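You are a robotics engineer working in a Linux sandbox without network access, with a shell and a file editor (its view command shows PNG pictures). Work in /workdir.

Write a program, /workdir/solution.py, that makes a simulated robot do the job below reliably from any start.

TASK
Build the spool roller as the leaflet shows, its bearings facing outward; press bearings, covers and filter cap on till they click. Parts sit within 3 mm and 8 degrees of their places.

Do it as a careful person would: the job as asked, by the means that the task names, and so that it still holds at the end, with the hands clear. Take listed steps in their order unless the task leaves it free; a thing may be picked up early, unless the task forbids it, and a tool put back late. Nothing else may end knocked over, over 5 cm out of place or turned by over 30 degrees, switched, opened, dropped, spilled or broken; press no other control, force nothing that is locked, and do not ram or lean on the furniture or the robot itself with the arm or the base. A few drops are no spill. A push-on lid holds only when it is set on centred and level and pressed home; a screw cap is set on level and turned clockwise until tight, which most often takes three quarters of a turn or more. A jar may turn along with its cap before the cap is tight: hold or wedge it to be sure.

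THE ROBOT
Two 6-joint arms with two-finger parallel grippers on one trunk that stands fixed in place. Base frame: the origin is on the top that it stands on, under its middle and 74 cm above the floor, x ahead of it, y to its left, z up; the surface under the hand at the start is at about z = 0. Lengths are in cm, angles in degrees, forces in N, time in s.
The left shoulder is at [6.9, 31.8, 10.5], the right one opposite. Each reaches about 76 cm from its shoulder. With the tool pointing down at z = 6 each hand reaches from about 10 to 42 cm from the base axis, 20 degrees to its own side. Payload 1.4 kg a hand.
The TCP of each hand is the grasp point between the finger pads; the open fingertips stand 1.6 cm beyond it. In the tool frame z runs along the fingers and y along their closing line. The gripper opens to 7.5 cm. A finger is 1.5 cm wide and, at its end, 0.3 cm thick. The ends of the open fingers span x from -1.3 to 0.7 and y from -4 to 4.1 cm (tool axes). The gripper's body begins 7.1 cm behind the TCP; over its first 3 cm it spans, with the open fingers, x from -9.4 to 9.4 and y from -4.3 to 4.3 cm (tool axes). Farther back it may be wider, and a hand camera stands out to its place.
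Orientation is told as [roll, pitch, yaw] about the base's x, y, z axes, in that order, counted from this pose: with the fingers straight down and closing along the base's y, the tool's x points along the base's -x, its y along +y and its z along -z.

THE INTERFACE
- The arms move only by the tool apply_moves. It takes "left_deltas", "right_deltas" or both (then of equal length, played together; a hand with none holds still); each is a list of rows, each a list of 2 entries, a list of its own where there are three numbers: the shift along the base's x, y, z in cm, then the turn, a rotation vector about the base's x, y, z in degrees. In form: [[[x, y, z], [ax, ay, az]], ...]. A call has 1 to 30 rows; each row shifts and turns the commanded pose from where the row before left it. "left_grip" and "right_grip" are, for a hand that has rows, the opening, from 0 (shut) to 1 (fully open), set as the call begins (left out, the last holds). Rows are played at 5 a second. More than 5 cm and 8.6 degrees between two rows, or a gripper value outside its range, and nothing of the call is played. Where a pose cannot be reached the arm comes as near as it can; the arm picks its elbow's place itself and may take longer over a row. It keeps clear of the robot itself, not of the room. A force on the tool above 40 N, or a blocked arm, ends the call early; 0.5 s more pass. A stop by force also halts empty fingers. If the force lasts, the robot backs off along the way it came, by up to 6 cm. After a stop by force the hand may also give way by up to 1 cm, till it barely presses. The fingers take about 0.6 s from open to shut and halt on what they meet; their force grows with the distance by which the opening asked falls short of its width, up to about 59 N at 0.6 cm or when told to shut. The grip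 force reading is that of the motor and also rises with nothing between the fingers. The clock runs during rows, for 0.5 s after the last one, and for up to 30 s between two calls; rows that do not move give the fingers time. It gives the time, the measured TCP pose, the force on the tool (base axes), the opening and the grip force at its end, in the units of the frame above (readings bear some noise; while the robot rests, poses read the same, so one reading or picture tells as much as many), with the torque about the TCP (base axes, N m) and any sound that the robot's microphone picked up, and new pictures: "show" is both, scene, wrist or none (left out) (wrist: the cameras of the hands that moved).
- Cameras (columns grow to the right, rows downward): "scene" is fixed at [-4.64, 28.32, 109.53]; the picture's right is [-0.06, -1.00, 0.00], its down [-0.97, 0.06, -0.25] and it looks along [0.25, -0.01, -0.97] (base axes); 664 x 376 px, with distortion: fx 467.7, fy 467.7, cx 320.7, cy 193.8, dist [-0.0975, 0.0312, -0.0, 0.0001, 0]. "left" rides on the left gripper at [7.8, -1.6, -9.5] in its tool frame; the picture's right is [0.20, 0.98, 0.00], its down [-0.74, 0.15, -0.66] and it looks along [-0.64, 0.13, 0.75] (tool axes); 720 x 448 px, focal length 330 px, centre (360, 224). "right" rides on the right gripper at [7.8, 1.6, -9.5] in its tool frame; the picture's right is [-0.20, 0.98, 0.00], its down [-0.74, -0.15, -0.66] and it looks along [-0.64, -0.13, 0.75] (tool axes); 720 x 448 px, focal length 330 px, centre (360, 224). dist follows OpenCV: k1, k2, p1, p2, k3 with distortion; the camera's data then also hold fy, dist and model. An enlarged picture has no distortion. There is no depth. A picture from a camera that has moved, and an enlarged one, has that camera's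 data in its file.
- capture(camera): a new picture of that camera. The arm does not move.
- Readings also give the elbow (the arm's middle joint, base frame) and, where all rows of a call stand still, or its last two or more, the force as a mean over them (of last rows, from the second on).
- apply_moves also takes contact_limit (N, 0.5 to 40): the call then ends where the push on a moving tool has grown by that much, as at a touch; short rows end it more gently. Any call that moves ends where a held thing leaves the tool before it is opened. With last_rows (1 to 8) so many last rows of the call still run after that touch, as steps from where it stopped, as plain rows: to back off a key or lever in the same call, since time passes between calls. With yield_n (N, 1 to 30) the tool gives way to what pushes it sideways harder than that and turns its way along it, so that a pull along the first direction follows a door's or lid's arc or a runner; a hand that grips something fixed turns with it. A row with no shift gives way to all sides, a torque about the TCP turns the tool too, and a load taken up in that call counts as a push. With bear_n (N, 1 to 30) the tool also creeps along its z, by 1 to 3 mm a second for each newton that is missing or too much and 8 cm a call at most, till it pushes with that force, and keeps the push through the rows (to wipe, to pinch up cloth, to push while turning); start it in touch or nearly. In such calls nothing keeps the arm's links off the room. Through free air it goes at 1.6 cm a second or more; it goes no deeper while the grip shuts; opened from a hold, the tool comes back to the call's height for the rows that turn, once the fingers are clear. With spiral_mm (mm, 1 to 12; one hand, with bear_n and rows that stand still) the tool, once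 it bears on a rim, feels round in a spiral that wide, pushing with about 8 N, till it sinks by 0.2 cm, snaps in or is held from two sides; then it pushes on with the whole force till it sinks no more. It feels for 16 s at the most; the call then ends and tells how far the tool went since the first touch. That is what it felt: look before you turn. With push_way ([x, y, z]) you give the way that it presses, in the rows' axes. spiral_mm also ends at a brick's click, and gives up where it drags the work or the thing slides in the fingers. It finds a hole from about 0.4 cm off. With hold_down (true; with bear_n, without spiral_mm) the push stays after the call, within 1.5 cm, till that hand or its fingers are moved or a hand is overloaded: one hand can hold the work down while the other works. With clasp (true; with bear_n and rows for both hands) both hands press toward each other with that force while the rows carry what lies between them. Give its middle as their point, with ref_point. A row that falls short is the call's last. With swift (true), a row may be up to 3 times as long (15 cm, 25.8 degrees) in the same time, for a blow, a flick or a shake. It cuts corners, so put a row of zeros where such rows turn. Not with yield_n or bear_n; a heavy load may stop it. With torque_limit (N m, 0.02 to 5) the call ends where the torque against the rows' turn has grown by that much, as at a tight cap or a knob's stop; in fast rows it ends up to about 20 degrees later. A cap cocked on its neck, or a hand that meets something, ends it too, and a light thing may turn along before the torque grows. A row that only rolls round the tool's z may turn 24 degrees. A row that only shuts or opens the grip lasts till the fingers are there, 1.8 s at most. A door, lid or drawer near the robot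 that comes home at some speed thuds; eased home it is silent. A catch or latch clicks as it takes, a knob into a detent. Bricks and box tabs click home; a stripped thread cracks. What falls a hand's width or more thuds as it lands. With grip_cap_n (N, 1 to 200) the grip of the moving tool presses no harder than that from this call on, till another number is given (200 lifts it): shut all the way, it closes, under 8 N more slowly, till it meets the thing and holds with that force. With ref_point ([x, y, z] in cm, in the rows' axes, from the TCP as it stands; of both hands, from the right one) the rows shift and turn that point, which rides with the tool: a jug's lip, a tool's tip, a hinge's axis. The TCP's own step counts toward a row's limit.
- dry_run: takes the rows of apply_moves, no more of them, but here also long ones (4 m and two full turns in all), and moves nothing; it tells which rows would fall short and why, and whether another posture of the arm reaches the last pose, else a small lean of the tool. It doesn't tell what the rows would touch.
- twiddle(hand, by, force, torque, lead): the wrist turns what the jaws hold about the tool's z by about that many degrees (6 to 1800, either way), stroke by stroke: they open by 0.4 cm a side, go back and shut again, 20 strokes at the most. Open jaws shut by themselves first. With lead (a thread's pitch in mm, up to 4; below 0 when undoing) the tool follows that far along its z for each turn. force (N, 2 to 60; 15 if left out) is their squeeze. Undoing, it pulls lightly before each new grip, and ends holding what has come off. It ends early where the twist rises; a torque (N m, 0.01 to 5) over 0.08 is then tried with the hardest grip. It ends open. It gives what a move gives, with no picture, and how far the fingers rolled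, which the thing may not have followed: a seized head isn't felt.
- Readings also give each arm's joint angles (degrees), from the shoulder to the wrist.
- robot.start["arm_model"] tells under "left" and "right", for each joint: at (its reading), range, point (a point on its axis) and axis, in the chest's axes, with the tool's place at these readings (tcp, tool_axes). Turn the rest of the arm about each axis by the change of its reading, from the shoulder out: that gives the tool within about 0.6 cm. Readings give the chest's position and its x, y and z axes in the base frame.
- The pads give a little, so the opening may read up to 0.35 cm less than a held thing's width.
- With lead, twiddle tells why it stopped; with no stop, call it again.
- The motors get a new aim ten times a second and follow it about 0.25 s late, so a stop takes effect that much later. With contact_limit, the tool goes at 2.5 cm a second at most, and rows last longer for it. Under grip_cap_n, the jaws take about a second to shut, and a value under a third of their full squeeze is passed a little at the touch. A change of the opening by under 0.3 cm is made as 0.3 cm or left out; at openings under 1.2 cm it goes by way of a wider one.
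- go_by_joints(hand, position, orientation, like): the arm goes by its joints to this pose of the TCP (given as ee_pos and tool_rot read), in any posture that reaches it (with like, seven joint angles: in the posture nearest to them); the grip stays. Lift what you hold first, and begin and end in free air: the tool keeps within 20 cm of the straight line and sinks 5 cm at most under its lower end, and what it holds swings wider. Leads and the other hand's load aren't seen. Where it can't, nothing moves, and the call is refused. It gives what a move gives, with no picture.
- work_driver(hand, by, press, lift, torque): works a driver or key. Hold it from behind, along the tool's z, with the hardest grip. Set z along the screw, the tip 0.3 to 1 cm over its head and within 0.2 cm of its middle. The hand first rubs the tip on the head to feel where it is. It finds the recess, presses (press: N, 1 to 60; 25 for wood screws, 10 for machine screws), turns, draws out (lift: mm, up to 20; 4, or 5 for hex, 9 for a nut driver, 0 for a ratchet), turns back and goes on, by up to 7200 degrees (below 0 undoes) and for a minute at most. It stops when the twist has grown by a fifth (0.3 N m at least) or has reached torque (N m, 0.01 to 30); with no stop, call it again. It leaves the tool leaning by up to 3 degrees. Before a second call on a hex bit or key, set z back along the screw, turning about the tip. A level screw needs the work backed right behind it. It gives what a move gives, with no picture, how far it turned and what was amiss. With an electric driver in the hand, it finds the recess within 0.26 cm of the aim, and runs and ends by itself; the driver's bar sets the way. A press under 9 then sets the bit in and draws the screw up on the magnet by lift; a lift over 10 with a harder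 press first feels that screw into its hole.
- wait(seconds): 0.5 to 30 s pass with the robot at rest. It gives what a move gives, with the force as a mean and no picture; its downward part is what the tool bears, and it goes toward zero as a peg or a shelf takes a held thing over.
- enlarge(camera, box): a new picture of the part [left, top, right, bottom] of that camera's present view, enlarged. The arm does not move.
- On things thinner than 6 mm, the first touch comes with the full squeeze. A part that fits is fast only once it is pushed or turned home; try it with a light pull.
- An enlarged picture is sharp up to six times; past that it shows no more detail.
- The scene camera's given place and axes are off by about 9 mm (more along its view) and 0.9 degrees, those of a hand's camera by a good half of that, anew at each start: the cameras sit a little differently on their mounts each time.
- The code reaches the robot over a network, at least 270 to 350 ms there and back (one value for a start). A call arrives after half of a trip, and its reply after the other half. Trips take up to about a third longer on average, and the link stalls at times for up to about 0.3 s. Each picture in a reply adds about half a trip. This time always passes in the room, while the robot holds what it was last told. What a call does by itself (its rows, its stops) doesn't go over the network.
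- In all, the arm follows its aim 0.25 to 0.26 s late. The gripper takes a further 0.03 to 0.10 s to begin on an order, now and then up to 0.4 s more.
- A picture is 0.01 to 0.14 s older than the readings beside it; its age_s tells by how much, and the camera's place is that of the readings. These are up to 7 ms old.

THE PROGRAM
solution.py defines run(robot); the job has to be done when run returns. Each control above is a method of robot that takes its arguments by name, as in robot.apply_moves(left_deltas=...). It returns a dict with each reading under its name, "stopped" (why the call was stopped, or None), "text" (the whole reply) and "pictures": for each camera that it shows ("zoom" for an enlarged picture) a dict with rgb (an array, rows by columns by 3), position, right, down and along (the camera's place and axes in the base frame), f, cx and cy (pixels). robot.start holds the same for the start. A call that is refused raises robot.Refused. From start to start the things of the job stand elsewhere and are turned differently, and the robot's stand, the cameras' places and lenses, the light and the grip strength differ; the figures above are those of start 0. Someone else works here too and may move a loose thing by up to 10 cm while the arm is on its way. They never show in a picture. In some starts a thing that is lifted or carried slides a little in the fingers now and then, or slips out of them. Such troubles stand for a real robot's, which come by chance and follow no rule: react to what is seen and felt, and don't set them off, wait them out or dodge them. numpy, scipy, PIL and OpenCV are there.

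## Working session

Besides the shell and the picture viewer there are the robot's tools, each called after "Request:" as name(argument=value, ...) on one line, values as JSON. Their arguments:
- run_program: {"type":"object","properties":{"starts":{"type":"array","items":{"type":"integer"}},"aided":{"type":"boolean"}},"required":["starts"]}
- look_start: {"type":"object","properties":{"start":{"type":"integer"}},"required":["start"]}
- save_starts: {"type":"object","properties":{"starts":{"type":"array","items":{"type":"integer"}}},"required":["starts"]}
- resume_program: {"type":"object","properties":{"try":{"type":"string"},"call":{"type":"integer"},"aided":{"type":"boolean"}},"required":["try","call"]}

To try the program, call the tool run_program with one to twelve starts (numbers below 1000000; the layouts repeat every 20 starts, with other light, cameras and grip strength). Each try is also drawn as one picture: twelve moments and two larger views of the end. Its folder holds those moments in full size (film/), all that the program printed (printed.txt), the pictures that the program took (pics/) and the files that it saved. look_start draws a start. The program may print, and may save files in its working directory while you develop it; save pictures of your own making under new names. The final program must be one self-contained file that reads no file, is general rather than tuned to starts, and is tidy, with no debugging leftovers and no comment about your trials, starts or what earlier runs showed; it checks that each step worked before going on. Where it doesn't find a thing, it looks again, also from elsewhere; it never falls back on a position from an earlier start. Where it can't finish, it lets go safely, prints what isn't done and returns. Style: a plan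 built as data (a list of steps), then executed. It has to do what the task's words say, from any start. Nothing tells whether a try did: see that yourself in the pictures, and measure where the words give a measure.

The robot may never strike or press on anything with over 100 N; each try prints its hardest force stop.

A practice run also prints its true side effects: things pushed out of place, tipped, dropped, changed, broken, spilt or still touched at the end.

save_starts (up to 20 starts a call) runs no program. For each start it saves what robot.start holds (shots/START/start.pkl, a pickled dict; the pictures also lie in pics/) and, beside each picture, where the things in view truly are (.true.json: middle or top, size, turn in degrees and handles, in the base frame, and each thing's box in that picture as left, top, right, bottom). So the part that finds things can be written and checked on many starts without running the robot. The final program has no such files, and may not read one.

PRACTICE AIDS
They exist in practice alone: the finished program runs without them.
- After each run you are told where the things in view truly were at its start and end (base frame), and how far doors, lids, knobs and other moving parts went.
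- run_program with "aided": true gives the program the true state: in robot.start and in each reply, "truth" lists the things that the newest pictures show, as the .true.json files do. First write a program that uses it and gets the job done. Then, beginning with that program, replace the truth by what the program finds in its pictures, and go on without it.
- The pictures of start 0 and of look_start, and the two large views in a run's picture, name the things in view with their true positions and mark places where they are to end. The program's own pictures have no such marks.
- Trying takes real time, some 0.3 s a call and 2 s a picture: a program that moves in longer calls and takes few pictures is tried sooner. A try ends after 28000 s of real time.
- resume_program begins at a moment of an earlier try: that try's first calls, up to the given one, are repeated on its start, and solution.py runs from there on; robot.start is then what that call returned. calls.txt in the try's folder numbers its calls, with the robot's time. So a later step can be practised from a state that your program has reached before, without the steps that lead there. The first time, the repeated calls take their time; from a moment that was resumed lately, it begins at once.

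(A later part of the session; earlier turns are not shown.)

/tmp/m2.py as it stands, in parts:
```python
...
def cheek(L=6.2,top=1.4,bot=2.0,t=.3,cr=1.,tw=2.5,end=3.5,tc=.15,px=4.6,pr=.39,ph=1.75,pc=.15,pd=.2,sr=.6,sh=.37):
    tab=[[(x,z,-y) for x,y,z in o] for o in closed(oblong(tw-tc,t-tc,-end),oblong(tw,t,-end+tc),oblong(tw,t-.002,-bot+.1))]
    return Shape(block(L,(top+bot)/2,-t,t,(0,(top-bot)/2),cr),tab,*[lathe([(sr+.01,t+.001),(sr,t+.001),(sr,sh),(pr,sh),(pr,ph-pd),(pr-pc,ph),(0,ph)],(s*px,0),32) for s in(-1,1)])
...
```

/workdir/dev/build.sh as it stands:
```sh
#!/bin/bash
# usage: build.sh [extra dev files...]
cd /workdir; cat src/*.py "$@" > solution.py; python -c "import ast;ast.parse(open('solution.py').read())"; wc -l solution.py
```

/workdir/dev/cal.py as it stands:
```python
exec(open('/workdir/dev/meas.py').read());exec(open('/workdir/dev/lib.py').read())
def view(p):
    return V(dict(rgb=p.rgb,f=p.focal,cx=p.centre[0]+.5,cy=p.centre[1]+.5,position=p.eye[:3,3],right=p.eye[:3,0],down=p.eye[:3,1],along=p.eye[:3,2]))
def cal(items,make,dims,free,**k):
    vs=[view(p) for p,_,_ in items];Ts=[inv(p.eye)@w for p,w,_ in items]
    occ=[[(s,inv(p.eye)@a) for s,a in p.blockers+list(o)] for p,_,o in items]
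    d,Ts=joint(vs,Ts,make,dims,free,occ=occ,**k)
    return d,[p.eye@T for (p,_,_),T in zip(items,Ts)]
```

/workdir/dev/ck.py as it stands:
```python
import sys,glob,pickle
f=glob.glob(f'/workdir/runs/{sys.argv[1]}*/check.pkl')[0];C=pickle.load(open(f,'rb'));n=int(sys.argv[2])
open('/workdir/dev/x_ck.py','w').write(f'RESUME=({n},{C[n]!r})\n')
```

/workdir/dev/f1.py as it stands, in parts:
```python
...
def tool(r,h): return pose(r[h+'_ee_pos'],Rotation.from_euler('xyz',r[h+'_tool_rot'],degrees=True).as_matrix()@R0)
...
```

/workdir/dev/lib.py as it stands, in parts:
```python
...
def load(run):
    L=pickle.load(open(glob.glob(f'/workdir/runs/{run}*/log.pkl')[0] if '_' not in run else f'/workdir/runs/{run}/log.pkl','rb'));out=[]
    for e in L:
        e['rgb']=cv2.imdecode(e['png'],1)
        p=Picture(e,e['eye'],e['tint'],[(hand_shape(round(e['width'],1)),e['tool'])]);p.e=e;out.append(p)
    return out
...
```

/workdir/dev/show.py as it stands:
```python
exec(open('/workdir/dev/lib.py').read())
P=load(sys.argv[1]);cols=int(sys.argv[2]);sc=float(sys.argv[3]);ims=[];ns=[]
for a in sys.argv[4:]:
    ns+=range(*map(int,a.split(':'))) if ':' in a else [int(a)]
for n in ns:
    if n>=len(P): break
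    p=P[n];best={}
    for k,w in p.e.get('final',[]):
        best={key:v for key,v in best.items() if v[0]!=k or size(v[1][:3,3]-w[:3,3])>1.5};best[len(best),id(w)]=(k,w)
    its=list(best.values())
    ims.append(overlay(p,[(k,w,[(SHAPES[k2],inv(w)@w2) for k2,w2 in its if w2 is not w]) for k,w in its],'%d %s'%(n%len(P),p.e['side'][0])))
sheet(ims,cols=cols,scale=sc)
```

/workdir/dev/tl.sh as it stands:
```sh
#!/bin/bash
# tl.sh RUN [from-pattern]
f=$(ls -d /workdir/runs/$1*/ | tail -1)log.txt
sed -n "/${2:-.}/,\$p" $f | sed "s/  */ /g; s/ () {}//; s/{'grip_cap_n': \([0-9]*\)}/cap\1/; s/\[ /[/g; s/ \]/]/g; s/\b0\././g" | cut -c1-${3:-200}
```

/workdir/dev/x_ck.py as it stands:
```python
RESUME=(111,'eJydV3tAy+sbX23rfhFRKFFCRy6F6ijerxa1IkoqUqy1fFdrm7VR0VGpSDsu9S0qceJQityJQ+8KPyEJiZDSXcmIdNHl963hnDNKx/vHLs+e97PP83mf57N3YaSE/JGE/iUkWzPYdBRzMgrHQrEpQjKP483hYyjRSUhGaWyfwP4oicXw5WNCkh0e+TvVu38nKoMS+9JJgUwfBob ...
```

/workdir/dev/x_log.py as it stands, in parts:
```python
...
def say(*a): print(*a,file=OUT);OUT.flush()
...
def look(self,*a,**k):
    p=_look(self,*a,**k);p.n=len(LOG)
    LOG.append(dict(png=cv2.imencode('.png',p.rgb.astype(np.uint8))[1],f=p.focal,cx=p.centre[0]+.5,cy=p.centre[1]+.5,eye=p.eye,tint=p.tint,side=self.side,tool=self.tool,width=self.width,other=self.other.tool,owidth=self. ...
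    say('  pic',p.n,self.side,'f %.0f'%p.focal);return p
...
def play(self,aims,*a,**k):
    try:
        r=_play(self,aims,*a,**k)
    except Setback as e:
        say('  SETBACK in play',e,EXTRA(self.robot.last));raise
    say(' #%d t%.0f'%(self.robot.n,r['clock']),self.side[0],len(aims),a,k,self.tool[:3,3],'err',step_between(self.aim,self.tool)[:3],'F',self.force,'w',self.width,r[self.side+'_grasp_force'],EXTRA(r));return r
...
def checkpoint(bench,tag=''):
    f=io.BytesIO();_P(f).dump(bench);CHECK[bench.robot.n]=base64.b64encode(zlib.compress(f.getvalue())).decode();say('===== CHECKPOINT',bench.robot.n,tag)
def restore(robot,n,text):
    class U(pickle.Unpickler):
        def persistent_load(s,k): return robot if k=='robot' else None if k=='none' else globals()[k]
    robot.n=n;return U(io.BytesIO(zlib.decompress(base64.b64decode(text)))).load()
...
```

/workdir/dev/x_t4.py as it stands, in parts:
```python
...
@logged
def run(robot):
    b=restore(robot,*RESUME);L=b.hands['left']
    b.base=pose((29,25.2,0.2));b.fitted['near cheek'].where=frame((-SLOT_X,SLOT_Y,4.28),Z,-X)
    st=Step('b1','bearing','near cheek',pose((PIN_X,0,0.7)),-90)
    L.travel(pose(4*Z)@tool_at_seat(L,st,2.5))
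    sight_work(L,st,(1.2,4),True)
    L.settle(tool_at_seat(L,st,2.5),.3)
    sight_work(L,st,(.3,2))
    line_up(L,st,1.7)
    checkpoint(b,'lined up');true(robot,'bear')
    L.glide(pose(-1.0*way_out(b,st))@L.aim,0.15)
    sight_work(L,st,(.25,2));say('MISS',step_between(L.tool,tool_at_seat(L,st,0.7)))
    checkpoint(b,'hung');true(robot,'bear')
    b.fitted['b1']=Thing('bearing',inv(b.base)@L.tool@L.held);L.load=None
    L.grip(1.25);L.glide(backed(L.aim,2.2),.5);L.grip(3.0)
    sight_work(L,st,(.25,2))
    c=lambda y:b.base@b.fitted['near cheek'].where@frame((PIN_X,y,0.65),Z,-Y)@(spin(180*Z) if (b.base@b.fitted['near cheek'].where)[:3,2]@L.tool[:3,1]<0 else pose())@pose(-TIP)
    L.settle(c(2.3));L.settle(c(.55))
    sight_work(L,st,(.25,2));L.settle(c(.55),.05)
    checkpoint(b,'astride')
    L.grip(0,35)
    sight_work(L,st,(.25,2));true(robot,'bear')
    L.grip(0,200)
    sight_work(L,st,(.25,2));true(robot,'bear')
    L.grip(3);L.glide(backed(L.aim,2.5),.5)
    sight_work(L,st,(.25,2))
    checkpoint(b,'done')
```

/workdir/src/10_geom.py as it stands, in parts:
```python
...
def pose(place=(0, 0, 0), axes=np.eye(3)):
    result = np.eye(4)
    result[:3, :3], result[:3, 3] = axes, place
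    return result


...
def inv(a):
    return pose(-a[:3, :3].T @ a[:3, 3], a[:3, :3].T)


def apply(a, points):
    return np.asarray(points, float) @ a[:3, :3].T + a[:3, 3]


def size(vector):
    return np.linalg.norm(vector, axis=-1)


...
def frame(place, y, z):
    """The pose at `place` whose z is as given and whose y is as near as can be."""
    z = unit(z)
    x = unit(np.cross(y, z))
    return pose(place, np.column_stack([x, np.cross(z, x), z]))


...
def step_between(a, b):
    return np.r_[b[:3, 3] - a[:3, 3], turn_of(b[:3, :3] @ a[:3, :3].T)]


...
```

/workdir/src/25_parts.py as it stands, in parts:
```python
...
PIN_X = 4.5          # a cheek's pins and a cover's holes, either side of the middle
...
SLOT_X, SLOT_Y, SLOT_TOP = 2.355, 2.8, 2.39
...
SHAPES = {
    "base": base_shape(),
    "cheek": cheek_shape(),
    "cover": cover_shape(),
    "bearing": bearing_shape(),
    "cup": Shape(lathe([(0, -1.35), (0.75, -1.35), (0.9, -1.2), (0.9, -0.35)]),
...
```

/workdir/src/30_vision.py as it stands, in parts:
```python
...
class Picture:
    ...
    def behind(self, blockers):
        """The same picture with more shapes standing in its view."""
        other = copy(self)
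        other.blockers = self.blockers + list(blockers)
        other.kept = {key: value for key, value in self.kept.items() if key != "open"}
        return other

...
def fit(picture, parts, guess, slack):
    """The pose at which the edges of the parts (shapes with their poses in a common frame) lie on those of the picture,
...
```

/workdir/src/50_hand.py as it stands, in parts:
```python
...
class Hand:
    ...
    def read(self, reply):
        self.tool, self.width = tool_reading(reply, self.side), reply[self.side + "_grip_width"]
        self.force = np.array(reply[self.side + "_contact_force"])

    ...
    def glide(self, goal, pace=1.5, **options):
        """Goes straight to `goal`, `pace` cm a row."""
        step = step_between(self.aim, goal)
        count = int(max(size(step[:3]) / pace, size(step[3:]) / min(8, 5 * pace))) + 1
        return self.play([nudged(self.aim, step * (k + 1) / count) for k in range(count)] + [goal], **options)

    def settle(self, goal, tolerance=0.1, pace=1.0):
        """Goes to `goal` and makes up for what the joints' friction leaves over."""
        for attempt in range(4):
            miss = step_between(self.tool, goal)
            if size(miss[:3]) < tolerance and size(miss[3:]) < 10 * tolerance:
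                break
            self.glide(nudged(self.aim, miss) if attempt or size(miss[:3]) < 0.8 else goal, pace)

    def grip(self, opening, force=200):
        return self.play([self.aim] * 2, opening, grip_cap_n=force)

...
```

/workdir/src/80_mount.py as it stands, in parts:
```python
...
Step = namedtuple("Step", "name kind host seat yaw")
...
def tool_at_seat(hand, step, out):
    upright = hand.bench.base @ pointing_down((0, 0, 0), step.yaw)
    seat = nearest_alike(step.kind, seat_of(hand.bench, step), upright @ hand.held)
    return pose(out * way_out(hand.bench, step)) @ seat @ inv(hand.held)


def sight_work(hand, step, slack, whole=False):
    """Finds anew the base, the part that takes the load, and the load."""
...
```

Request:
resume_program(try="012_start9", call=111, aided=true)

```text
start 9: the program ran to its end; ended at 259 s after 41 calls; force stops 0; side effects: none; picture: runs/014_start9/film.png
truly, at the start (base frame, cm): roller cheek middle [26.0, 47.5, 2.6], turned -90.0 degrees; roller cheek middle [39.4, 49.2, 2.3], turned 160.0 degrees; filter cup middle [29.9, 66.3, 1.4], turned 112.0 degrees; felt plug middle [36.6, 39.3, 2.1], turned -58.0 degrees; skate bearing middle [24.3, 9.0, 2.0], turned -90.0 degrees; skate bearing middle [24.3, 3.3, 2.0], turned -90.0 degrees; bearing cover middle [38.1, -6.5, 1.5], turned 131.0 degrees; skate bearing middle [24.3, -2.4, 2.0], turned -90.0 degrees; skate bearing middle [24.3, -8.1, 2.0], turned -90.0 degrees; bearing cover middle [38.7, 7.4, 2.1], turned 68.0 degrees; filter cap middle [20.0, 47.5, 1.7], turned 169.0 degrees; blue shorts middle [43.9, -27.2, 3.2], its own corners (two of the hem, then the upper outer ends) [[39.9, -32.0, 0.1], [50.9, -30.1, 0.1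], [52.6, -32.3, 2.6], [39.6, -36.3, 0.5]], the middle of its top edge [52.4, -28.0, 4.5], 19% lying open; roller base middle [28.8, 26.0, 2.3], turned -90.0 degrees; roller leaflet middle [59.1, 22.0, 13.3], turned -91.0 degrees; cheek board middle [30.8, 51.5, 0.8], turned -90.0 degrees; bearing board middle [30.8, 0.5, 1.0], turned -90.0 degrees
truly, at the end (base frame, cm): roller cheek middle [25.6, 28.8, 3.4], turned -91.0 degrees; roller cheek middle [39.4, 49.2, 2.3], turned 160.0 degrees; filter cup middle [29.9, 66.3, 1.4], turned 112.0 degrees; felt plug middle [36.6, 39.3, 2.1], turned -58.0 degrees; skate bearing middle [23.9, 24.5, 2.1], turned -94.0 degrees; skate bearing middle [24.3, 3.4, 2.0], turned -90.0 degrees; bearing cover middle [38.1, -6.5, 1.5], turned 130.0 degrees; skate bearing middle [24.3, -2.3, 2.0], turned -90.0 degrees; skate bearing middle [24.3, -7.9, 2.0], turned -88.0 degrees; bearing cover middle [38.8, 7.4, 2.1], turned 68.0 degrees; filter cap middle [20.0, 47.5, 1.7], turned 169.0 degrees; roller base middle [28.7, 26.0, 2.3], turned -91.0 degrees; bearing board middle [30.8, 0.6, 1.0], turned -90.0 degrees; blue shorts middle [43.9, -27.2, 3.2], its own corners (two of the hem, then the upper outer ends) [[39.9, -32.0, 0.1], [50.9, -30.1, 0.1], [52.6, -32.3, 2.6], [39.6, -36.3, 0.5]], the middle of its top edge [52.4, -28.0, 4.5], 19% lying open; cheek board middle [30.8, 51.5, 0.8], turned -90.0 degrees; roller leaflet middle [59.1, 22.0, 13.3], turned -91.0 degrees
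```

```bash
cd /workdir && dev/tl.sh 014 "pic 5 " 300; python dev/show.py 014_start9 3 0.7 2:4 5:12
```

```text
 pic 5 left f 1086
 fit bas+che+bea match .61 at [28.8 25.08 .24] moved [.13 -.01 .28 -.3 -3.45 -.05]
 fit bea match .47 at [23.84 23.67 4.26] moved [-.04 .13 -.12 -.1 -2.12 -.48]
 in base b1 [-4.88 -1.55 4.07] [-27.31 -90.19 24.58]
 fit che match .79 at [26.27 28.13 4.29] moved [-.06 .05 .1 .72 .12 .75]
 in base near cheek [-2.36 2.86 4.28] [68.68 -69.51 -68.74]
 #133 t237 l 2 [25.41 24.01 8.06] err [-.19 .2 -.22] F [-1. .7 -.5] w 2.98 .0 
 #134 t238 l 2 [25.75 23.79 8.29] err [-.05 .19 -.21] F [.3 1.1 -.1] w 2.98 .1 
 #135 t240 l 2 [25.69 23.71 8.28] err [.04 .09 -.21] F [.3 .2 -.4] w 2.98 .0 
 #136 t241 l 2 [25.63 23.78 8.3] err [.06 .07 -.19] F [.7 . 1.] w 2.98 .1 
 #137 t242 l 3 [25.58 23.71 6.39] err [-.07 .03 -.15] F [1.2 -.5 1.] w 2.98 .1 
 #138 t243 l 2 [25.57 23.75 6.4] err [-.15 .09 -.28] F [-.3 -.1 .] w 2.98 .1 
 #139 t245 l 2 [25.78 23.72 6.57] err [-.02 .13 -.25] F [-.7 .3 -1.2] w 2.98 .0 
 #140 t246 l 2 [25.75 23.62 6.61] err [.07 .07 -.17] F [.7 -.8 .3] w 2.98 .0 
 pic 6 left f 976
 fit bas+che+bea match .69 at [28.72 25.01 .2] moved [-.08 -.07 -.04 .02 -.02 -.33]
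 fit bea match .62 at [23.84 23.63 4.22] moved [.09 . . .18 1.07 -2.16]
 in base b1 [-4.79 -1.55 4.07] [-28.48 -88.44 23.09]
 fit che match .80 at [26.21 28.04 4.24] moved [. -.03 -.01 .5 .12 .11]
 in base near cheek [-2.36 2.83 4.28] [69.02 -69.12 -69.08]
 #142 t248 l 2 [25.65 23.58 6.59] err [.15 .07 -.04] F [.9 -.7 .] w 2.98 .0 
 #143 t249 l 2 [25.55 23.59 6.48] err [.13 .08 -.01] F [.2 1.2 .1] w 2.98 .0 
===== CHECKPOINT 143 astride
 #144 t252 l 2 (0,) cap35 [25.81 23.52 6.47] err [.39 .01 -.02] F [.2 -.1 .9] w .6 30.9 
 pic 7 left f 971
 fit bas+che+bea match .53 at [28.64 24.77 .17] moved [-.08 -.24 -.03 -1.84 -2.73 -.55]
 fit bea match .38 at [23.68 23.53 4.02] moved [.12 -.04 .02 .37 3.44 -1.3]
 in base b1 [-4.66 -1.59 4.08] [-28.06 -84.76 22.77]
 fit che match .78 at [25.97 28.1 4.] moved [. .15 .01 -2.9 -.37 -.67]
 in base near cheek [-2.36 2.97 4.3] [66.84 -71.07 -67.12]
TRUE [('skate bearing', [23.9, 24.5, 2.1], 94, -94.0), ('bearing cover', [38.1, -6.5, 1.5], 0, 130.0), ('skate bearing', [24.3, -7.9, 2.0], 0, -88.0), ('bearing cover', [38.8, 7.4, 2.1], 7, 68.0), ('bearing board', [30.8, .6, 1.0], 0, -90.0)]
 #147 t254 l 2 (0,) cap200 [25.8 23.51 6.47] err [.38 -. -.02] F [1.5 .3 .1] w .6 50.5 
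 pic 8 left f 957
 fit bas+che+bea match .57 at [28.62 24.8 .2] moved [-.02 .03 .03 .17 .1 .02]
 fit bea match .48 at [23.65 23.55 4.04] moved [-.01 . -.01 .32 3.18 .8]
 in base b1 [-4.68 -1.59 4.07] [-26.18 -82.12 23.88]
 fit che match .80 at [25.94 28.17 4.11] moved [-.01 .05 .06 -.14 -.29 .]
 in base near cheek [-2.36 3.01 4.37] [66.94 -71.35 -66.89]
TRUE [('skate bearing', [23.9, 24.5, 2.1], 94, -94.0), ('bearing cover', [38.1, -6.5, 1.5], 0, 130.0), ('skate bearing', [24.3, -7.9, 2.0], 0, -88.0), ('bearing cover', [38.8, 7.4, 2.1], 7, 68.0), ('bearing board', [30.8, .6, 1.0], 0, -90.0)]
 #150 t256 l 2 (3,) cap200 [25.77 23.51 6.46] err [.35 -. -.03] F [.2 .2 .3] w 3.0 .1 
 #151 t258 l 6 [25.39 23.77 8.58] err [.01 .11 -.41] F [-.2 .2 -.8] w 3.0 .1 
 pic 9 left f 1078
 fit bas+che+bea match .61 at [28.67 25.02 .38] moved [.06 .22 .18 2.4 -.03 .87]
 fit bea match .52 at [23.72 23.46 4.13] moved [-.01 -.08 -.03 -.05 -1.78 -.58]
 in base b1 [-4.69 -1.66 4.04] [-27.21 -83.61 23.14]
 fit che match .85 at [25.91 28.19 4.6] moved [-.04 .01 .18 2.54 .03 .5]
 in base near cheek [-2.39 3.02 4.55] [69. -69.97 -68.56]
===== CHECKPOINT 152 done
```

View /tmp/a.png

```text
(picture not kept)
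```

```bash
cd /workdir && dev/tl.sh 014 "pic 2 " 260 | head -32
```

```text
 pic 2 left f 952
 fit bas+che match .74 at [28.58 24.86 .1] moved [-.06 -.05 .02 -.07 .43 .05]
 fit che match .86 at [26.2 27.87 4.01] moved [.02 -.04 -.04 .14 .06 .04]
 in base near cheek [-2.29 2.74 4.15] [68.38 -69.86 -69.09]
 fit bea match .87 at [23.78 23.25 4.39] moved [-.01 -.01 -.01 -.16 .49 -.55]
 MISS [.05 .17 . -1.7 .08 .6]
 #122 t225 l 2 [23.89 23.48 6.22] err [.05 .02 -.2] F [-.5 -.6 .1] w .67 28.7 
 #123 t226 l 2 [23.84 23.52 6.11] err [.05 .03 -.22] F [-.3 -.5 .5] w .67 28.8 
 pic 3 left f 934
 fit bas+che match .77 at [28.71 24.93 .08] moved [.13 .07 -.02 -.02 -.54 .31]
 fit che match .87 at [26.26 27.96 3.99] moved [-.01 .03 .02 -.13 -.09 .02]
 in base near cheek [-2.31 2.77 4.17] [68.36 -69.97 -68.93]
 fit bea match .90 at [23.85 23.37 4.37] moved [.01 -. -. -.03 -.55 .03]
 MISS [.07 .01 -.01 2.18 .02 .25]
===== CHECKPOINT 124 lined up
TRUE [('skate bearing', [24.0, 24.2, 4.2], 88, -90.0), ('bearing cover', [38.1, -6.5, 1.5], 0, 130.0), ('skate bearing', [24.3, -7.9, 2.0], 0, -88.0), ('bearing cover', [38.8, 7.4, 2.1], 7, 68.0), ('bearing board', [30.8, .6, 1.0], 0, -90.0)]
 #126 t229 l 8 [24.06 23.66 6.09] err [-.73 .15 -.26] F [-2.2 -.5 .4] w .67 29.0 
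 pic 4 left f 923
 fit bas+che match .72 at [28.68 25.09 -.04] moved [-.03 .16 -.12 1.41 2.96 -.14]
 fit che match .87 at [26.44 28.07 4.06] moved [-. .04 .01 -.57 -.04 -.25]
 in base near cheek [-2.31 2.81 4.18] [67.83 -70.44 -68.7]
 fit bea match .92 at [24.02 23.52 4.37] moved [-.01 .01 .02 -.1 .53 .15]
MISS [1.11 -.05 .09 3.21 1.22 -.58]
===== CHECKPOINT 127 hung
TRUE [('skate bearing', [24.2, 24.2, 4.2], 87, -89.0), ('bearing cover', [38.1, -6.5, 1.5], 0, 130.0), ('skate bearing', [24.3, -7.9, 2.0], 0, -88.0), ('bearing cover', [38.8, 7.4, 2.1], 7, 68.0), ('bearing board', [30.8, .6, 1.0], 0, -90.0)]
 #129 t232 l 2 (1.25,) cap200 [23.85 23.68 6.12] err [-.94 .17 -.23] F [-1.4 -.6 .5] w 1.25 .1 
 #130 t234 l 6 [24.61 23.69 8.13] err [-.17 -.05 -.41] F [-.4 .2 -.3] w 1.27 .1 
 #131 t235 l 2 (3.0,) cap200 [24.63 23.82 8.18] err [-.15 .08 -.36] F [-.1 .5 .1] w 2.98 .1 
 pic 5 left f 1086
 fit bas+che+bea match .61 at [28.8 25.08 .24] moved [.13 -.01 .28 -.3 -3.45 -.05]
 fit bea match .47 at [23.84 23.67 4.26] moved [-.04 .13 -.12 -.1 -2.12 -.48]
 in base b1 [-4.88 -1.55 4.07] [-27.31 -90.19 24.58]
```

```bash
cd /workdir
cat >> dev/x_log.py <<'E'
def true(robot,*names,near=None):
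    r=robot.capture(camera='left');say('TRUE',[(t['name'][-5:],t['centre'],t.get('tilt'),t.get('yaw')) for t in r['truth'] if any(t['name'].endswith(n) for n in names) and (near is None or size(np.array(t['centre'])-near)<9)])
E
python - <<'E'
s=open('/workdir/dev/x_t4.py').read()
a=s.index("    b.fitted['b1']")
new='''@logged
def run(robot):
    b=restore(robot,*RESUME);L=b.hands['left']
    st=Step('b1','bearing','near cheek',pose((PIN_X,0,0.7)),-90)
    a=L.aim
    for r in (.2,.35,.5,.65):
        L.play([a@pose((r*np.cos(t),0,r*np.sin(t))) for t in np.linspace(0,2*np.pi,10)]+[a]*2)
        if abs(L.tool[0,3]-a[0,3])<.4: break
    sight_work(L,st,(.25,2));say('MISS',step_between(L.tool,tool_at_seat(L,st,0.7)));true(robot,'bearing','cheek',near=L.tool[:3,3])
    L.settle(tool_at_seat(L,st,0.6),.25)
    sight_work(L,st,(.25,2));say('MISS',step_between(L.tool,tool_at_seat(L,st,0.7)));true(robot,'bearing','cheek',near=L.tool[:3,3])
    checkpoint(b,'hung')
'''+s[a:].replace("true(robot,'bear')","true(robot,'bearing','cheek',near=L.tool[:3,3])")
open('/workdir/dev/x_t5.py','w').write(new)
E
python dev/ck.py 014 127; dev/build.sh dev/x_log.py dev/x_ck.py dev/x_t5.py
```

```text
1353 solution.py
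```

Request:
resume_program(try="014_start9", call=127, aided=true)

```text
start 9: the program ran to its end; ended at 283 s after 37 calls; force stops 0; side effects: none; picture: runs/015_start9/film.png
truly, at the start (base frame, cm): roller cheek middle [26.0, 47.5, 2.6], turned -90.0 degrees; roller cheek middle [39.4, 49.2, 2.3], turned 160.0 degrees; filter cup middle [29.9, 66.3, 1.4], turned 112.0 degrees; felt plug middle [36.6, 39.3, 2.1], turned -58.0 degrees; skate bearing middle [24.3, 9.0, 2.0], turned -90.0 degrees; skate bearing middle [24.3, 3.3, 2.0], turned -90.0 degrees; bearing cover middle [38.1, -6.5, 1.5], turned 131.0 degrees; skate bearing middle [24.3, -2.4, 2.0], turned -90.0 degrees; skate bearing middle [24.3, -8.1, 2.0], turned -90.0 degrees; bearing cover middle [38.7, 7.4, 2.1], turned 68.0 degrees; filter cap middle [20.0, 47.5, 1.7], turned 169.0 degrees; blue shorts middle [43.9, -27.2, 3.2], its own corners (two of the hem, then the upper outer ends) [[39.9, -32.0, 0.1], [50.9, -30.1, 0.1], [52.6, -32.3, 2.6], [39.6, -36.3, 0.5]], the middle of its top edge [52.4, -28.0, 4.5], 19% lying open; roller base middle [28.8, 26.0, 2.3], turned -90.0 degrees; roller leaflet middle [59.1, 22.0, 13.3], turned -91.0 degrees; cheek board middle [30.8, 51.5, 0.8], turned -90.0 degrees; bearing board middle [30.8, 0.5, 1.0], turned -90.0 degrees
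truly, at the end (base frame, cm): roller cheek middle [25.6, 28.8, 3.4], turned -90.0 degrees; roller cheek middle [39.4, 49.2, 2.3], turned 160.0 degrees; filter cup middle [29.9, 66.3, 1.4], turned 112.0 degrees; felt plug middle [36.6, 39.3, 2.1], turned -58.0 degrees; skate bearing middle [25.2, 24.3, 4.1], turned -92.0 degrees; skate bearing middle [24.3, 3.4, 2.0], turned -90.0 degrees; bearing cover middle [38.1, -6.5, 1.5], turned 130.0 degrees; skate bearing middle [24.3, -2.3, 2.0], turned -90.0 degrees; skate bearing middle [24.3, -7.9, 2.0], turned -88.0 degrees; bearing cover middle [38.8, 7.4, 2.1], turned 68.0 degrees; filter cap middle [20.0, 47.5, 1.7], turned 169.0 degrees; roller base middle [28.8, 26.0, 2.3], turned -90.0 degrees; bearing board middle [30.8, 0.6, 1.0], turned -90.0 degrees; blue shorts middle [43.9, -27.2, 3.2], its own corners (two of the hem, then the upper outer ends) [[39.9, -32.0, 0.1], [50.9, -30.1, 0.1], [52.6, -32.3, 2.6], [39.6, -36.3, 0.5]], the middle of its top edge [52.4, -28.0, 4.5], 19% lying open; cheek board middle [30.8, 51.5, 0.8], turned -90.0 degrees; roller leaflet middle [59.1, 22.0, 13.3], turned -91.0 degrees
```

```bash
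cd /workdir && dev/tl.sh 015 . 260 | grep -v -E "fit |pic "; python dev/show.py 015_start9 3 0.7 0:9
```

```text
 #128 t233 l 12 [24.09 23.8 6.02] err [-.7 .29 -.33] F [-1. .2 1.1] w .65 27.8 
 #129 t236 l 12 [24.1 23.68 6.19] err [-.69 .17 -.16] F [-.6 .7 .2] w .65 27.8 
 #130 t239 l 12 [24.38 23.48 6.3] err [-.41 -.03 -.05] F [-1. -.8 .2] w .65 27.8 
 #131 t243 l 12 [24.56 23.45 6.35] err [-.23 -.06 -.] F [-1.9 . 1.7] w .65 27.3 
 in base near cheek [-2.31 2.78 4.22] [70.59 -69.11 -69.52]
MISS [.38 .04 -.16 4.53 .38 3.04]
TRUE [('cheek', [25.7, 28.8, 3.5], 91, -90.0), ('aring', [24.7, 24.3, 4.1], 88, -90.0)]
 #134 t245 l 3 [24.72 23.26 6.15] err [-.54 -.29 -.05] F [-2.3 -.1 2.3] w .65 27.9 
 #135 t246 l 2 [24.83 23.28 6.16] err [-.75 -.5 -.08] F [-2.6 -2.7 1.7] w .65 27.5 
 #136 t248 l 2 [25.04 23.32 6.17] err [-.74 -.67 -.11] F [-2.2 -1.3 2.8] w .65 27.1 
 in base near cheek [-2.3 2.76 4.15] [70.95 -67.68 -70.61]
MISS [-.04 .13 .09 .17 -.14 -1.13]
TRUE [('cheek', [25.8, 28.7, 3.6], 89, -89.0), ('aring', [25.2, 24.1, 4.0], 88, -87.0)]
===== CHECKPOINT 138 hung
 #139 t250 l 2 (1.25,) cap200 [25.12 23.37 6.18] err [-.66 -.62 -.1] F [-2.3 -2. 2.3] w 1.22 .0 
 #140 t252 l 6 [25.57 23.86 8.05] err [-.16 -.14 -.43] F [.6 -.1 -.5] w 1.25 .3 
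 #141 t254 l 2 (3.0,) cap200 [25.67 23.83 8.12] err [-.06 -.17 -.36] F [-.7 .1 .1] w 3.05 .1 
 in base near cheek [-2.28 2.76 4.05] [68.52 -69.73 -68.58]
 in base b1 [-3.49 -1.74 4.11] [-23.99 -87.57 23.81]
 #143 t256 l 2 [25.4 23.8 8.09] err [.11 -.01 -.24] F [3.1 -1.2 .8] w 3.05 .0 
 #144 t257 l 2 [25.21 23.77 8.09] err [.1 .11 -.13] F [.3 -.4 .8] w 3.05 .1 
 #145 t258 l 2 [25.18 23.72 7.92] err [.05 .18 -.18] F [-.4 1.2 .3] w 3.05 .0 
 #146 t259 l 2 [25.18 23.63 7.97] err [. .16 -.18] F [-.3 .7 -.4] w 3.05 .1 
 #147 t261 l 3 [25.45 23.55 6.16] err [.09 -. -.07] F [.6 -1.9 .4] w 3.05 .1 
 #148 t262 l 2 [25.4 23.54 6.05] err [.14 -.02 -.25] F [. -.1 -.7] w 3.05 .0 
 #149 t263 l 2 [25.3 23.59 6.12] err [.08 .02 -.36] F [1. -.5 -1.7] w 3.05 .2 
 #150 t264 l 2 [25.32 23.61 6.29] err [.05 .08 -.3] F [-.2 -.1 -1.2] w 3.05 .0 
 in base near cheek [-2.28 2.85 4.08] [68.25 -70.24 -68.23]
 in base b1 [-3.47 -1.71 4.14] [-23.28 -90.35 25.5]
 #152 t266 l 2 [25.41 23.62 6.69] err [.19 -.05 -.11] F [1.2 -.9 .] w 3.05 .1 
 #153 t267 l 2 [25.21 23.85 6.46] err [.14 .05 -.15] F [.6 -.1 .6] w 3.05 .0 
 #154 t269 l 2 [25.15 23.79 6.46] err [.02 .1 -.19] F [-1. -.2 -.4] w 3.05 .0 
 #155 t270 l 2 [25.17 23.79 6.44] err [-.07 .14 -.25] F [.4 . -.5] w 3.05 .1 
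===== CHECKPOINT 155 astride
 #156 t276 l 2 (0,) cap35 [25.39 23.71 6.45] err [.15 .06 -.24] F [.5 -.8 -.5] w 1.32 32.9 
 in base near cheek [-2.29 2.85 4.13] [68.68 -69.9 -68.62]
 in base b1 [-3.61 -1.73 4.11] [-19.41 -88.2 29.31]
TRUE [('cheek', [25.6, 28.8, 3.4], 95, -90.0), ('aring', [25.4, 24.3, 4.1], 89, -90.0)]
 #159 t278 l 2 (0,) cap200 [25.4 23.74 6.44] err [.16 .09 -.25] F [-.5 .2 -.1] w 1.3 50.8 
 in base near cheek [-2.3 2.88 4.16] [68.66 -69.96 -68.55]
 in base b1 [-3.63 -1.68 4.07] [-19.12 -87.06 29.55]
TRUE [('cheek', [25.6, 28.8, 3.4], 95, -90.0), ('aring', [25.4, 24.3, 4.1], 89, -90.0)]
 #162 t281 l 2 (3,) cap200 [25.33 23.78 6.46] err [.09 .13 -.23] F [.6 -.8 -.3] w 3.0 .2 
 #163 t283 l 6 [25.04 24.05 8.74] err [. .18 -.43] F [-.3 -.5 -1.] w 3.0 .1 
 in base near cheek [-2.26 2.86 4.03] [69.19 -69.48 -69.11]
 in base b1 [-3.4 -1.53 3.99] [-21.43 -90.28 27.34]
===== CHECKPOINT 164 done
```

View /tmp/a.png

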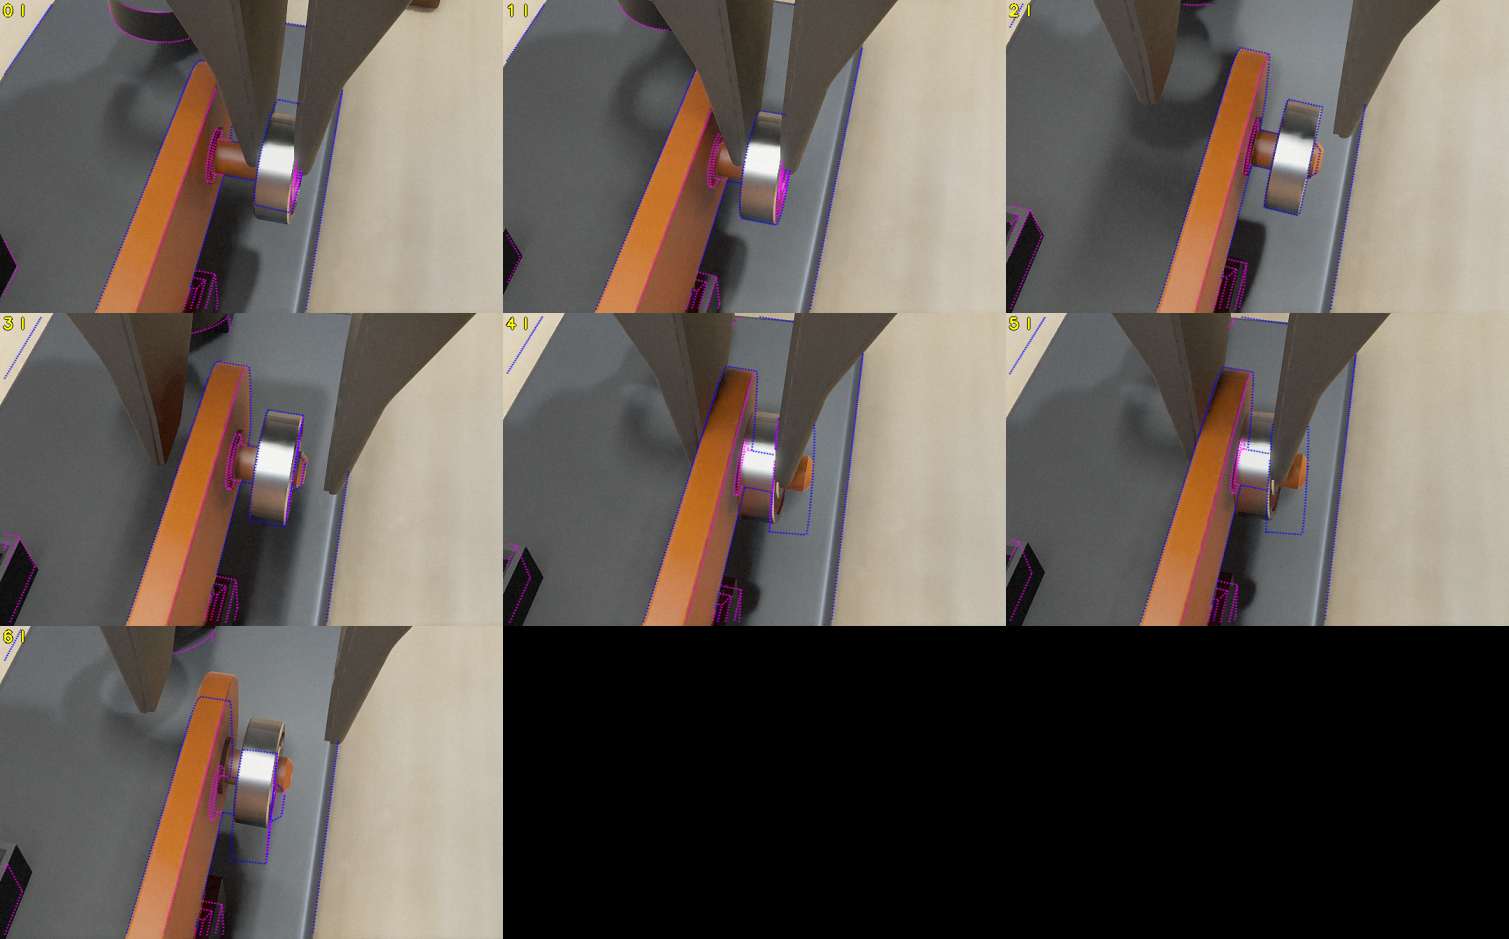

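```bash
cd /workdir && cat > dev/x_t5.py <<'E'
@logged
def run(robot):
    b=restore(robot,*RESUME);L=b.hands['left']
    st=Step('b1','bearing','near cheek',pose((PIN_X,0,0.7)),-90)
    a=L.aim;T=lambda:true(robot,'bearing','cheek',near=L.tool[:3,3])
    pts=apply(L.tool,[(0,0,1.9)])
    L.grip(1.7);L.glide(a@pose((0,0,.55)),.2)
    r=L.grip(0,200);say(r['text'],list(r));T();L.look(pts,1.6)
    r=L.play([L.aim]*10)
    L.grip(2.6);T();L.look(pts,1.6)
    L.grip(3.4);L.glide(a@pose((-1.15,0,0)));L.glide(a@pose((-1.15,0,1.0)));L.look(pts,2)
    L.grip(0,200);T();L.look(pts,2)
    L.grip(3.4);T();L.look(pts,2)
E
python dev/ck.py 015 155; dev/build.sh dev/x_log.py dev/x_ck.py dev/x_t5.py
```

```text
1340 solution.py
```

Request:
resume_program(try="015_start9", call=155, aided=true)

```text
start 9: the program ran to its end; ended at 298 s after 19 calls; force stops 0; side effects: none; picture: runs/016_start9/film.png
truly, at the start (base frame, cm): roller cheek middle [26.0, 47.5, 2.6], turned -90.0 degrees; roller cheek middle [39.4, 49.2, 2.3], turned 160.0 degrees; filter cup middle [29.9, 66.3, 1.4], turned 112.0 degrees; felt plug middle [36.6, 39.3, 2.1], turned -58.0 degrees; skate bearing middle [24.3, 9.0, 2.0], turned -90.0 degrees; skate bearing middle [24.3, 3.3, 2.0], turned -90.0 degrees; bearing cover middle [38.1, -6.5, 1.5], turned 131.0 degrees; skate bearing middle [24.3, -2.4, 2.0], turned -90.0 degrees; skate bearing middle [24.3, -8.1, 2.0], turned -90.0 degrees; bearing cover middle [38.7, 7.4, 2.1], turned 68.0 degrees; filter cap middle [20.0, 47.5, 1.7], turned 169.0 degrees; blue shorts middle [43.9, -27.2, 3.2], its own corners (two of the hem, then the upper outer ends) [[39.9, -32.0, 0.1], [50.9, -30.1, 0.1], [52.6, -32.3, 2.6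], [39.6, -36.3, 0.5]], the middle of its top edge [52.4, -28.0, 4.5], 19% lying open; roller base middle [28.8, 26.0, 2.3], turned -90.0 degrees; roller leaflet middle [59.1, 22.0, 13.3], turned -91.0 degrees; cheek board middle [30.8, 51.5, 0.8], turned -90.0 degrees; bearing board middle [30.8, 0.5, 1.0], turned -90.0 degrees
truly, at the end (base frame, cm): roller cheek middle [25.6, 28.8, 3.4], turned -90.0 degrees; roller cheek middle [39.4, 49.2, 2.3], turned 160.0 degrees; filter cup middle [29.9, 66.3, 1.4], turned 112.0 degrees; felt plug middle [36.6, 39.3, 2.1], turned -58.0 degrees; skate bearing middle [25.5, 24.3, 4.2], turned -92.0 degrees; skate bearing middle [24.3, 3.4, 2.0], turned -90.0 degrees; bearing cover middle [38.1, -6.5, 1.5], turned 130.0 degrees; skate bearing middle [24.3, -2.3, 2.0], turned -90.0 degrees; skate bearing middle [24.3, -7.9, 2.0], turned -88.0 degrees; bearing cover middle [38.8, 7.4, 2.1], turned 68.0 degrees; filter cap middle [20.0, 47.5, 1.7], turned 169.0 degrees; roller base middle [28.7, 26.0, 2.3], turned -90.0 degrees; bearing board middle [30.8, 0.6, 1.0], turned -90.0 degrees; blue shorts middle [43.9, -27.2, 3.2], its own corners (two of the hem, then the upper outer ends) [[39.9, -32.0, 0.1], [50.9, -30.1, 0.1], [52.6, -32.3, 2.6], [39.6, -36.3, 0.5]], the middle of its top edge [52.4, -28.0, 4.5], 19% lying open; cheek board middle [30.8, 51.5, 0.8], turned -90.0 degrees; roller leaflet middle [59.1, 22.0, 13.3], turned -91.0 degrees
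```

```bash
cd /workdir && dev/tl.sh 016 . 600 | grep -v -E "fit |pic |^right|^left_"; python dev/show.py 016_start9 3 0.6 0:9
```

```text
 #156 t271 l 2 (1.7,) cap200 [25.37 23.76 6.51] err [.13 .11 -.18] F [.4 -.5 .1] w 1.75 .0 
 #157 t273 l 4 [25.38 23.65 6.22] err [.09 .05 .08] F [.3 .1 1.1] w 1.75 .1 
 #158 t279 l 2 (0,) cap200 [25.4 23.67 6.26] err [.11 .07 .12] F [-.5 1.4 2.1] w 1.32 51.1 heard: snap
clock: 278.8
left joints allow a turn about the tool's z of: [50.0, -200.0]
chest position: [-.0, .01, 10.48]
chest axes: [[1.0, .0, .0], [.0, 1.0, .0], [.0, .0, 1.0]]
heard: snap ['stopped', 'text', 'clock', 'left_ee_pos', 'left_tool_rot', 'left_contact_force', 'left_mean force', 'left_wrist_torque', 'left_grip_width', 'left_grasp_force', 'left_joint angles', 'left_elbow', 'right_ee_pos', 'right_tool_rot', 'right_contact_force', 'right_mean force', 'right_wrist_torque', 'right_grip_width', 'right_grasp_force', 'right_joint angles', 'right_elbow', "left joints allow a turn about the tool's z of", 'chest position', 'chest axes', 'heard', 'truth', 'pictures']
TRUE [('cheek', [25.5, 28.7, 3.6], 94, -90.0), ('aring', [25.4, 24.1, 4.1], 93, -92.0)]
 #161 t282 l 10 [25.4 23.67 6.26] err [.11 .07 .12] F [.4 -.4 3.3] w 1.32 51.1 
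 #162 t284 l 2 (2.6,) cap200 [25.4 23.69 6.23] err [.11 .09 .09] F [.7 .3 .2] w 2.62 .1 
TRUE [('cheek', [25.6, 28.8, 3.4], 93, -90.0), ('aring', [25.5, 24.3, 4.2], 93, -92.0)]
 #165 t286 l 2 (3.4,) cap200 [25.27 23.74 6.01] err [-.02 .14 -.13] F [. .4 .7] w 3.43 .0 
 #166 t287 l 2 [25.29 22.53 6.54] err [.05 .03 -.25] F [-2.1 1.6 -1.3] w 3.43 .2 
 #167 t289 l 2 [25.3 22.41 5.75] err [-.03 -. -.05] F [.3 .8 .2] w 3.43 .1 
 #169 t295 l 2 (0,) cap200 [25.4 22.44 5.78] err [.07 .03 -.02] F [-.4 -.5 .5] w 1.32 50.0 
TRUE [('cheek', [25.6, 28.8, 3.4], 94, -90.0), ('aring', [25.4, 24.3, 4.1], 94, -93.0)]
 #172 t297 l 2 (3.4,) cap200 [25.41 22.44 5.78] err [.08 .03 -.02] F [. .6 .2] w 3.41 .0 
TRUE [('cheek', [25.6, 28.8, 3.4], 93, -90.0), ('aring', [25.5, 24.3, 4.2], 93, -92.0)]
```

View /tmp/a.png

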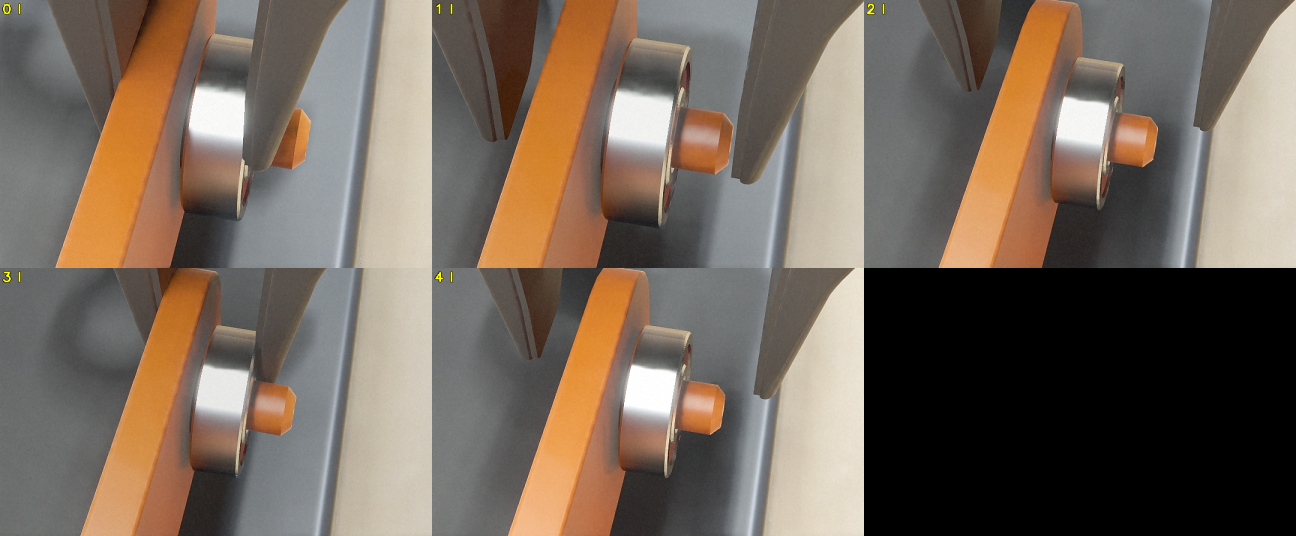

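```bash
cd /workdir
cat > /tmp/c5.py <<'E'
exec(open('/workdir/dev/lib.py').read())
P=load('016_start9');Q=load('015_start9')
c=[w for k,w in Q[4].e['final'] if k=='cheek'][-1]
A=[(SHAPES['cheek'],pose((-PIN_X,0,0))),(SHAPES['bearing'],pose((0,0,.7)))]
for p in [Q[4],Q[5]]+P:
    w,m=max((fit(p,A,c@pose((PIN_X,0,0)),(.25,2)) for _ in range(3)),key=lambda r:r[1])
    b,m2=fit(p.behind([(A[0][0],w@A[0][1])]),[(SHAPES['bearing'],pose())],w@A[1][1],(.1,2));ch,m3=fit(p.behind([(A[1][0],b)]),A[:1],w,(.1,2))
    print('%.2f'%m,(inv(p.e['tool'])@w@pose((0,0,1.2)))[:3,3],'bearing in cheek',(inv(ch)@b)[:3,3],'%.2f %.2f'%(m2,m3))
E
python /tmp/c5.py; cat dev/t_meet.py
```

```text
0.69 [ 0.19 -0.83  1.66] bearing in cheek [0.11 0.03 0.7 ] 0.67 0.73
0.68 [ 0.19 -0.83  1.64] bearing in cheek [0.07 0.1  0.76] 0.70 0.73
0.63 [ 0.17 -0.84  1.52] bearing in cheek [-0.04 -0.02  0.75] 0.66 0.78
0.67 [ 0.27 -0.73  1.43] bearing in cheek [ 0.2  -0.26  0.72] 0.83 0.89
0.72 [ 1.41 -0.71  0.87] bearing in cheek [ 0.06 -0.13  0.73] 0.68 0.86
0.68 [ 1.32 -0.83  0.99] bearing in cheek [ 0.21 -0.3   0.71] 0.86 0.84
0.68 [ 1.38 -0.81  0.89] bearing in cheek [ 0.08 -0.16  0.72] 0.73 0.85
exec(open('/workdir/dev/lib.py').read())
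boxes=[BENCH,*CAMERA_STAND,Box(pose((31,0,0)),(10,13,2.3),0),Box(pose((29,24,0)),(5,10,6),0),Box(pose((66,20,0)),(20,25,30),0)]
def show(kind,l,r):
    G=GRASPS[kind];g=hands_fit(G[l],G[r])
    if g<0.05: return
    t=time.time();m=find_meeting(kind,{'left':G[l],'right':G[r]},boxes)
    if m is None: print(kind,l,G[l].name,r,G[r].name,'gap %.2f'%g,'none');return
    P,c=m
    print(kind,l,G[l].name,r,G[r].name,'gap %.2f cost %.1f'%(g,c),P[:3,3].round(0),'L',joints_for('left',P@G[l].tool).round(0),'R',joints_for('right',P@G[r].tool).round(0),'%.1fs'%(time.time()-t))
def idx(k,n): return [i for i,g in enumerate(GRASPS[k]) if g.name in n]
for r in idx('cheek',('end','slant','tab')):
    for l in idx('cheek',('mount','pin')): show('cheek',l,r)
for l in idx('cover',('mount',))[:2]:
    for r in idx('cover',('rib',)): show('cover',l,r)
for l in idx('bearing',('mount',))[:1]:
    for r in idx('bearing',('rim',)): show('bearing',l,r)
for k in ('cup','plug','cap'):
  for l in [0,12,24,25]:
    for r in range(len(GRASPS[k])):
        if (r<24 and r%3==0) or (r>=24 and (r//2)%3==0): show(k,l,r)
```

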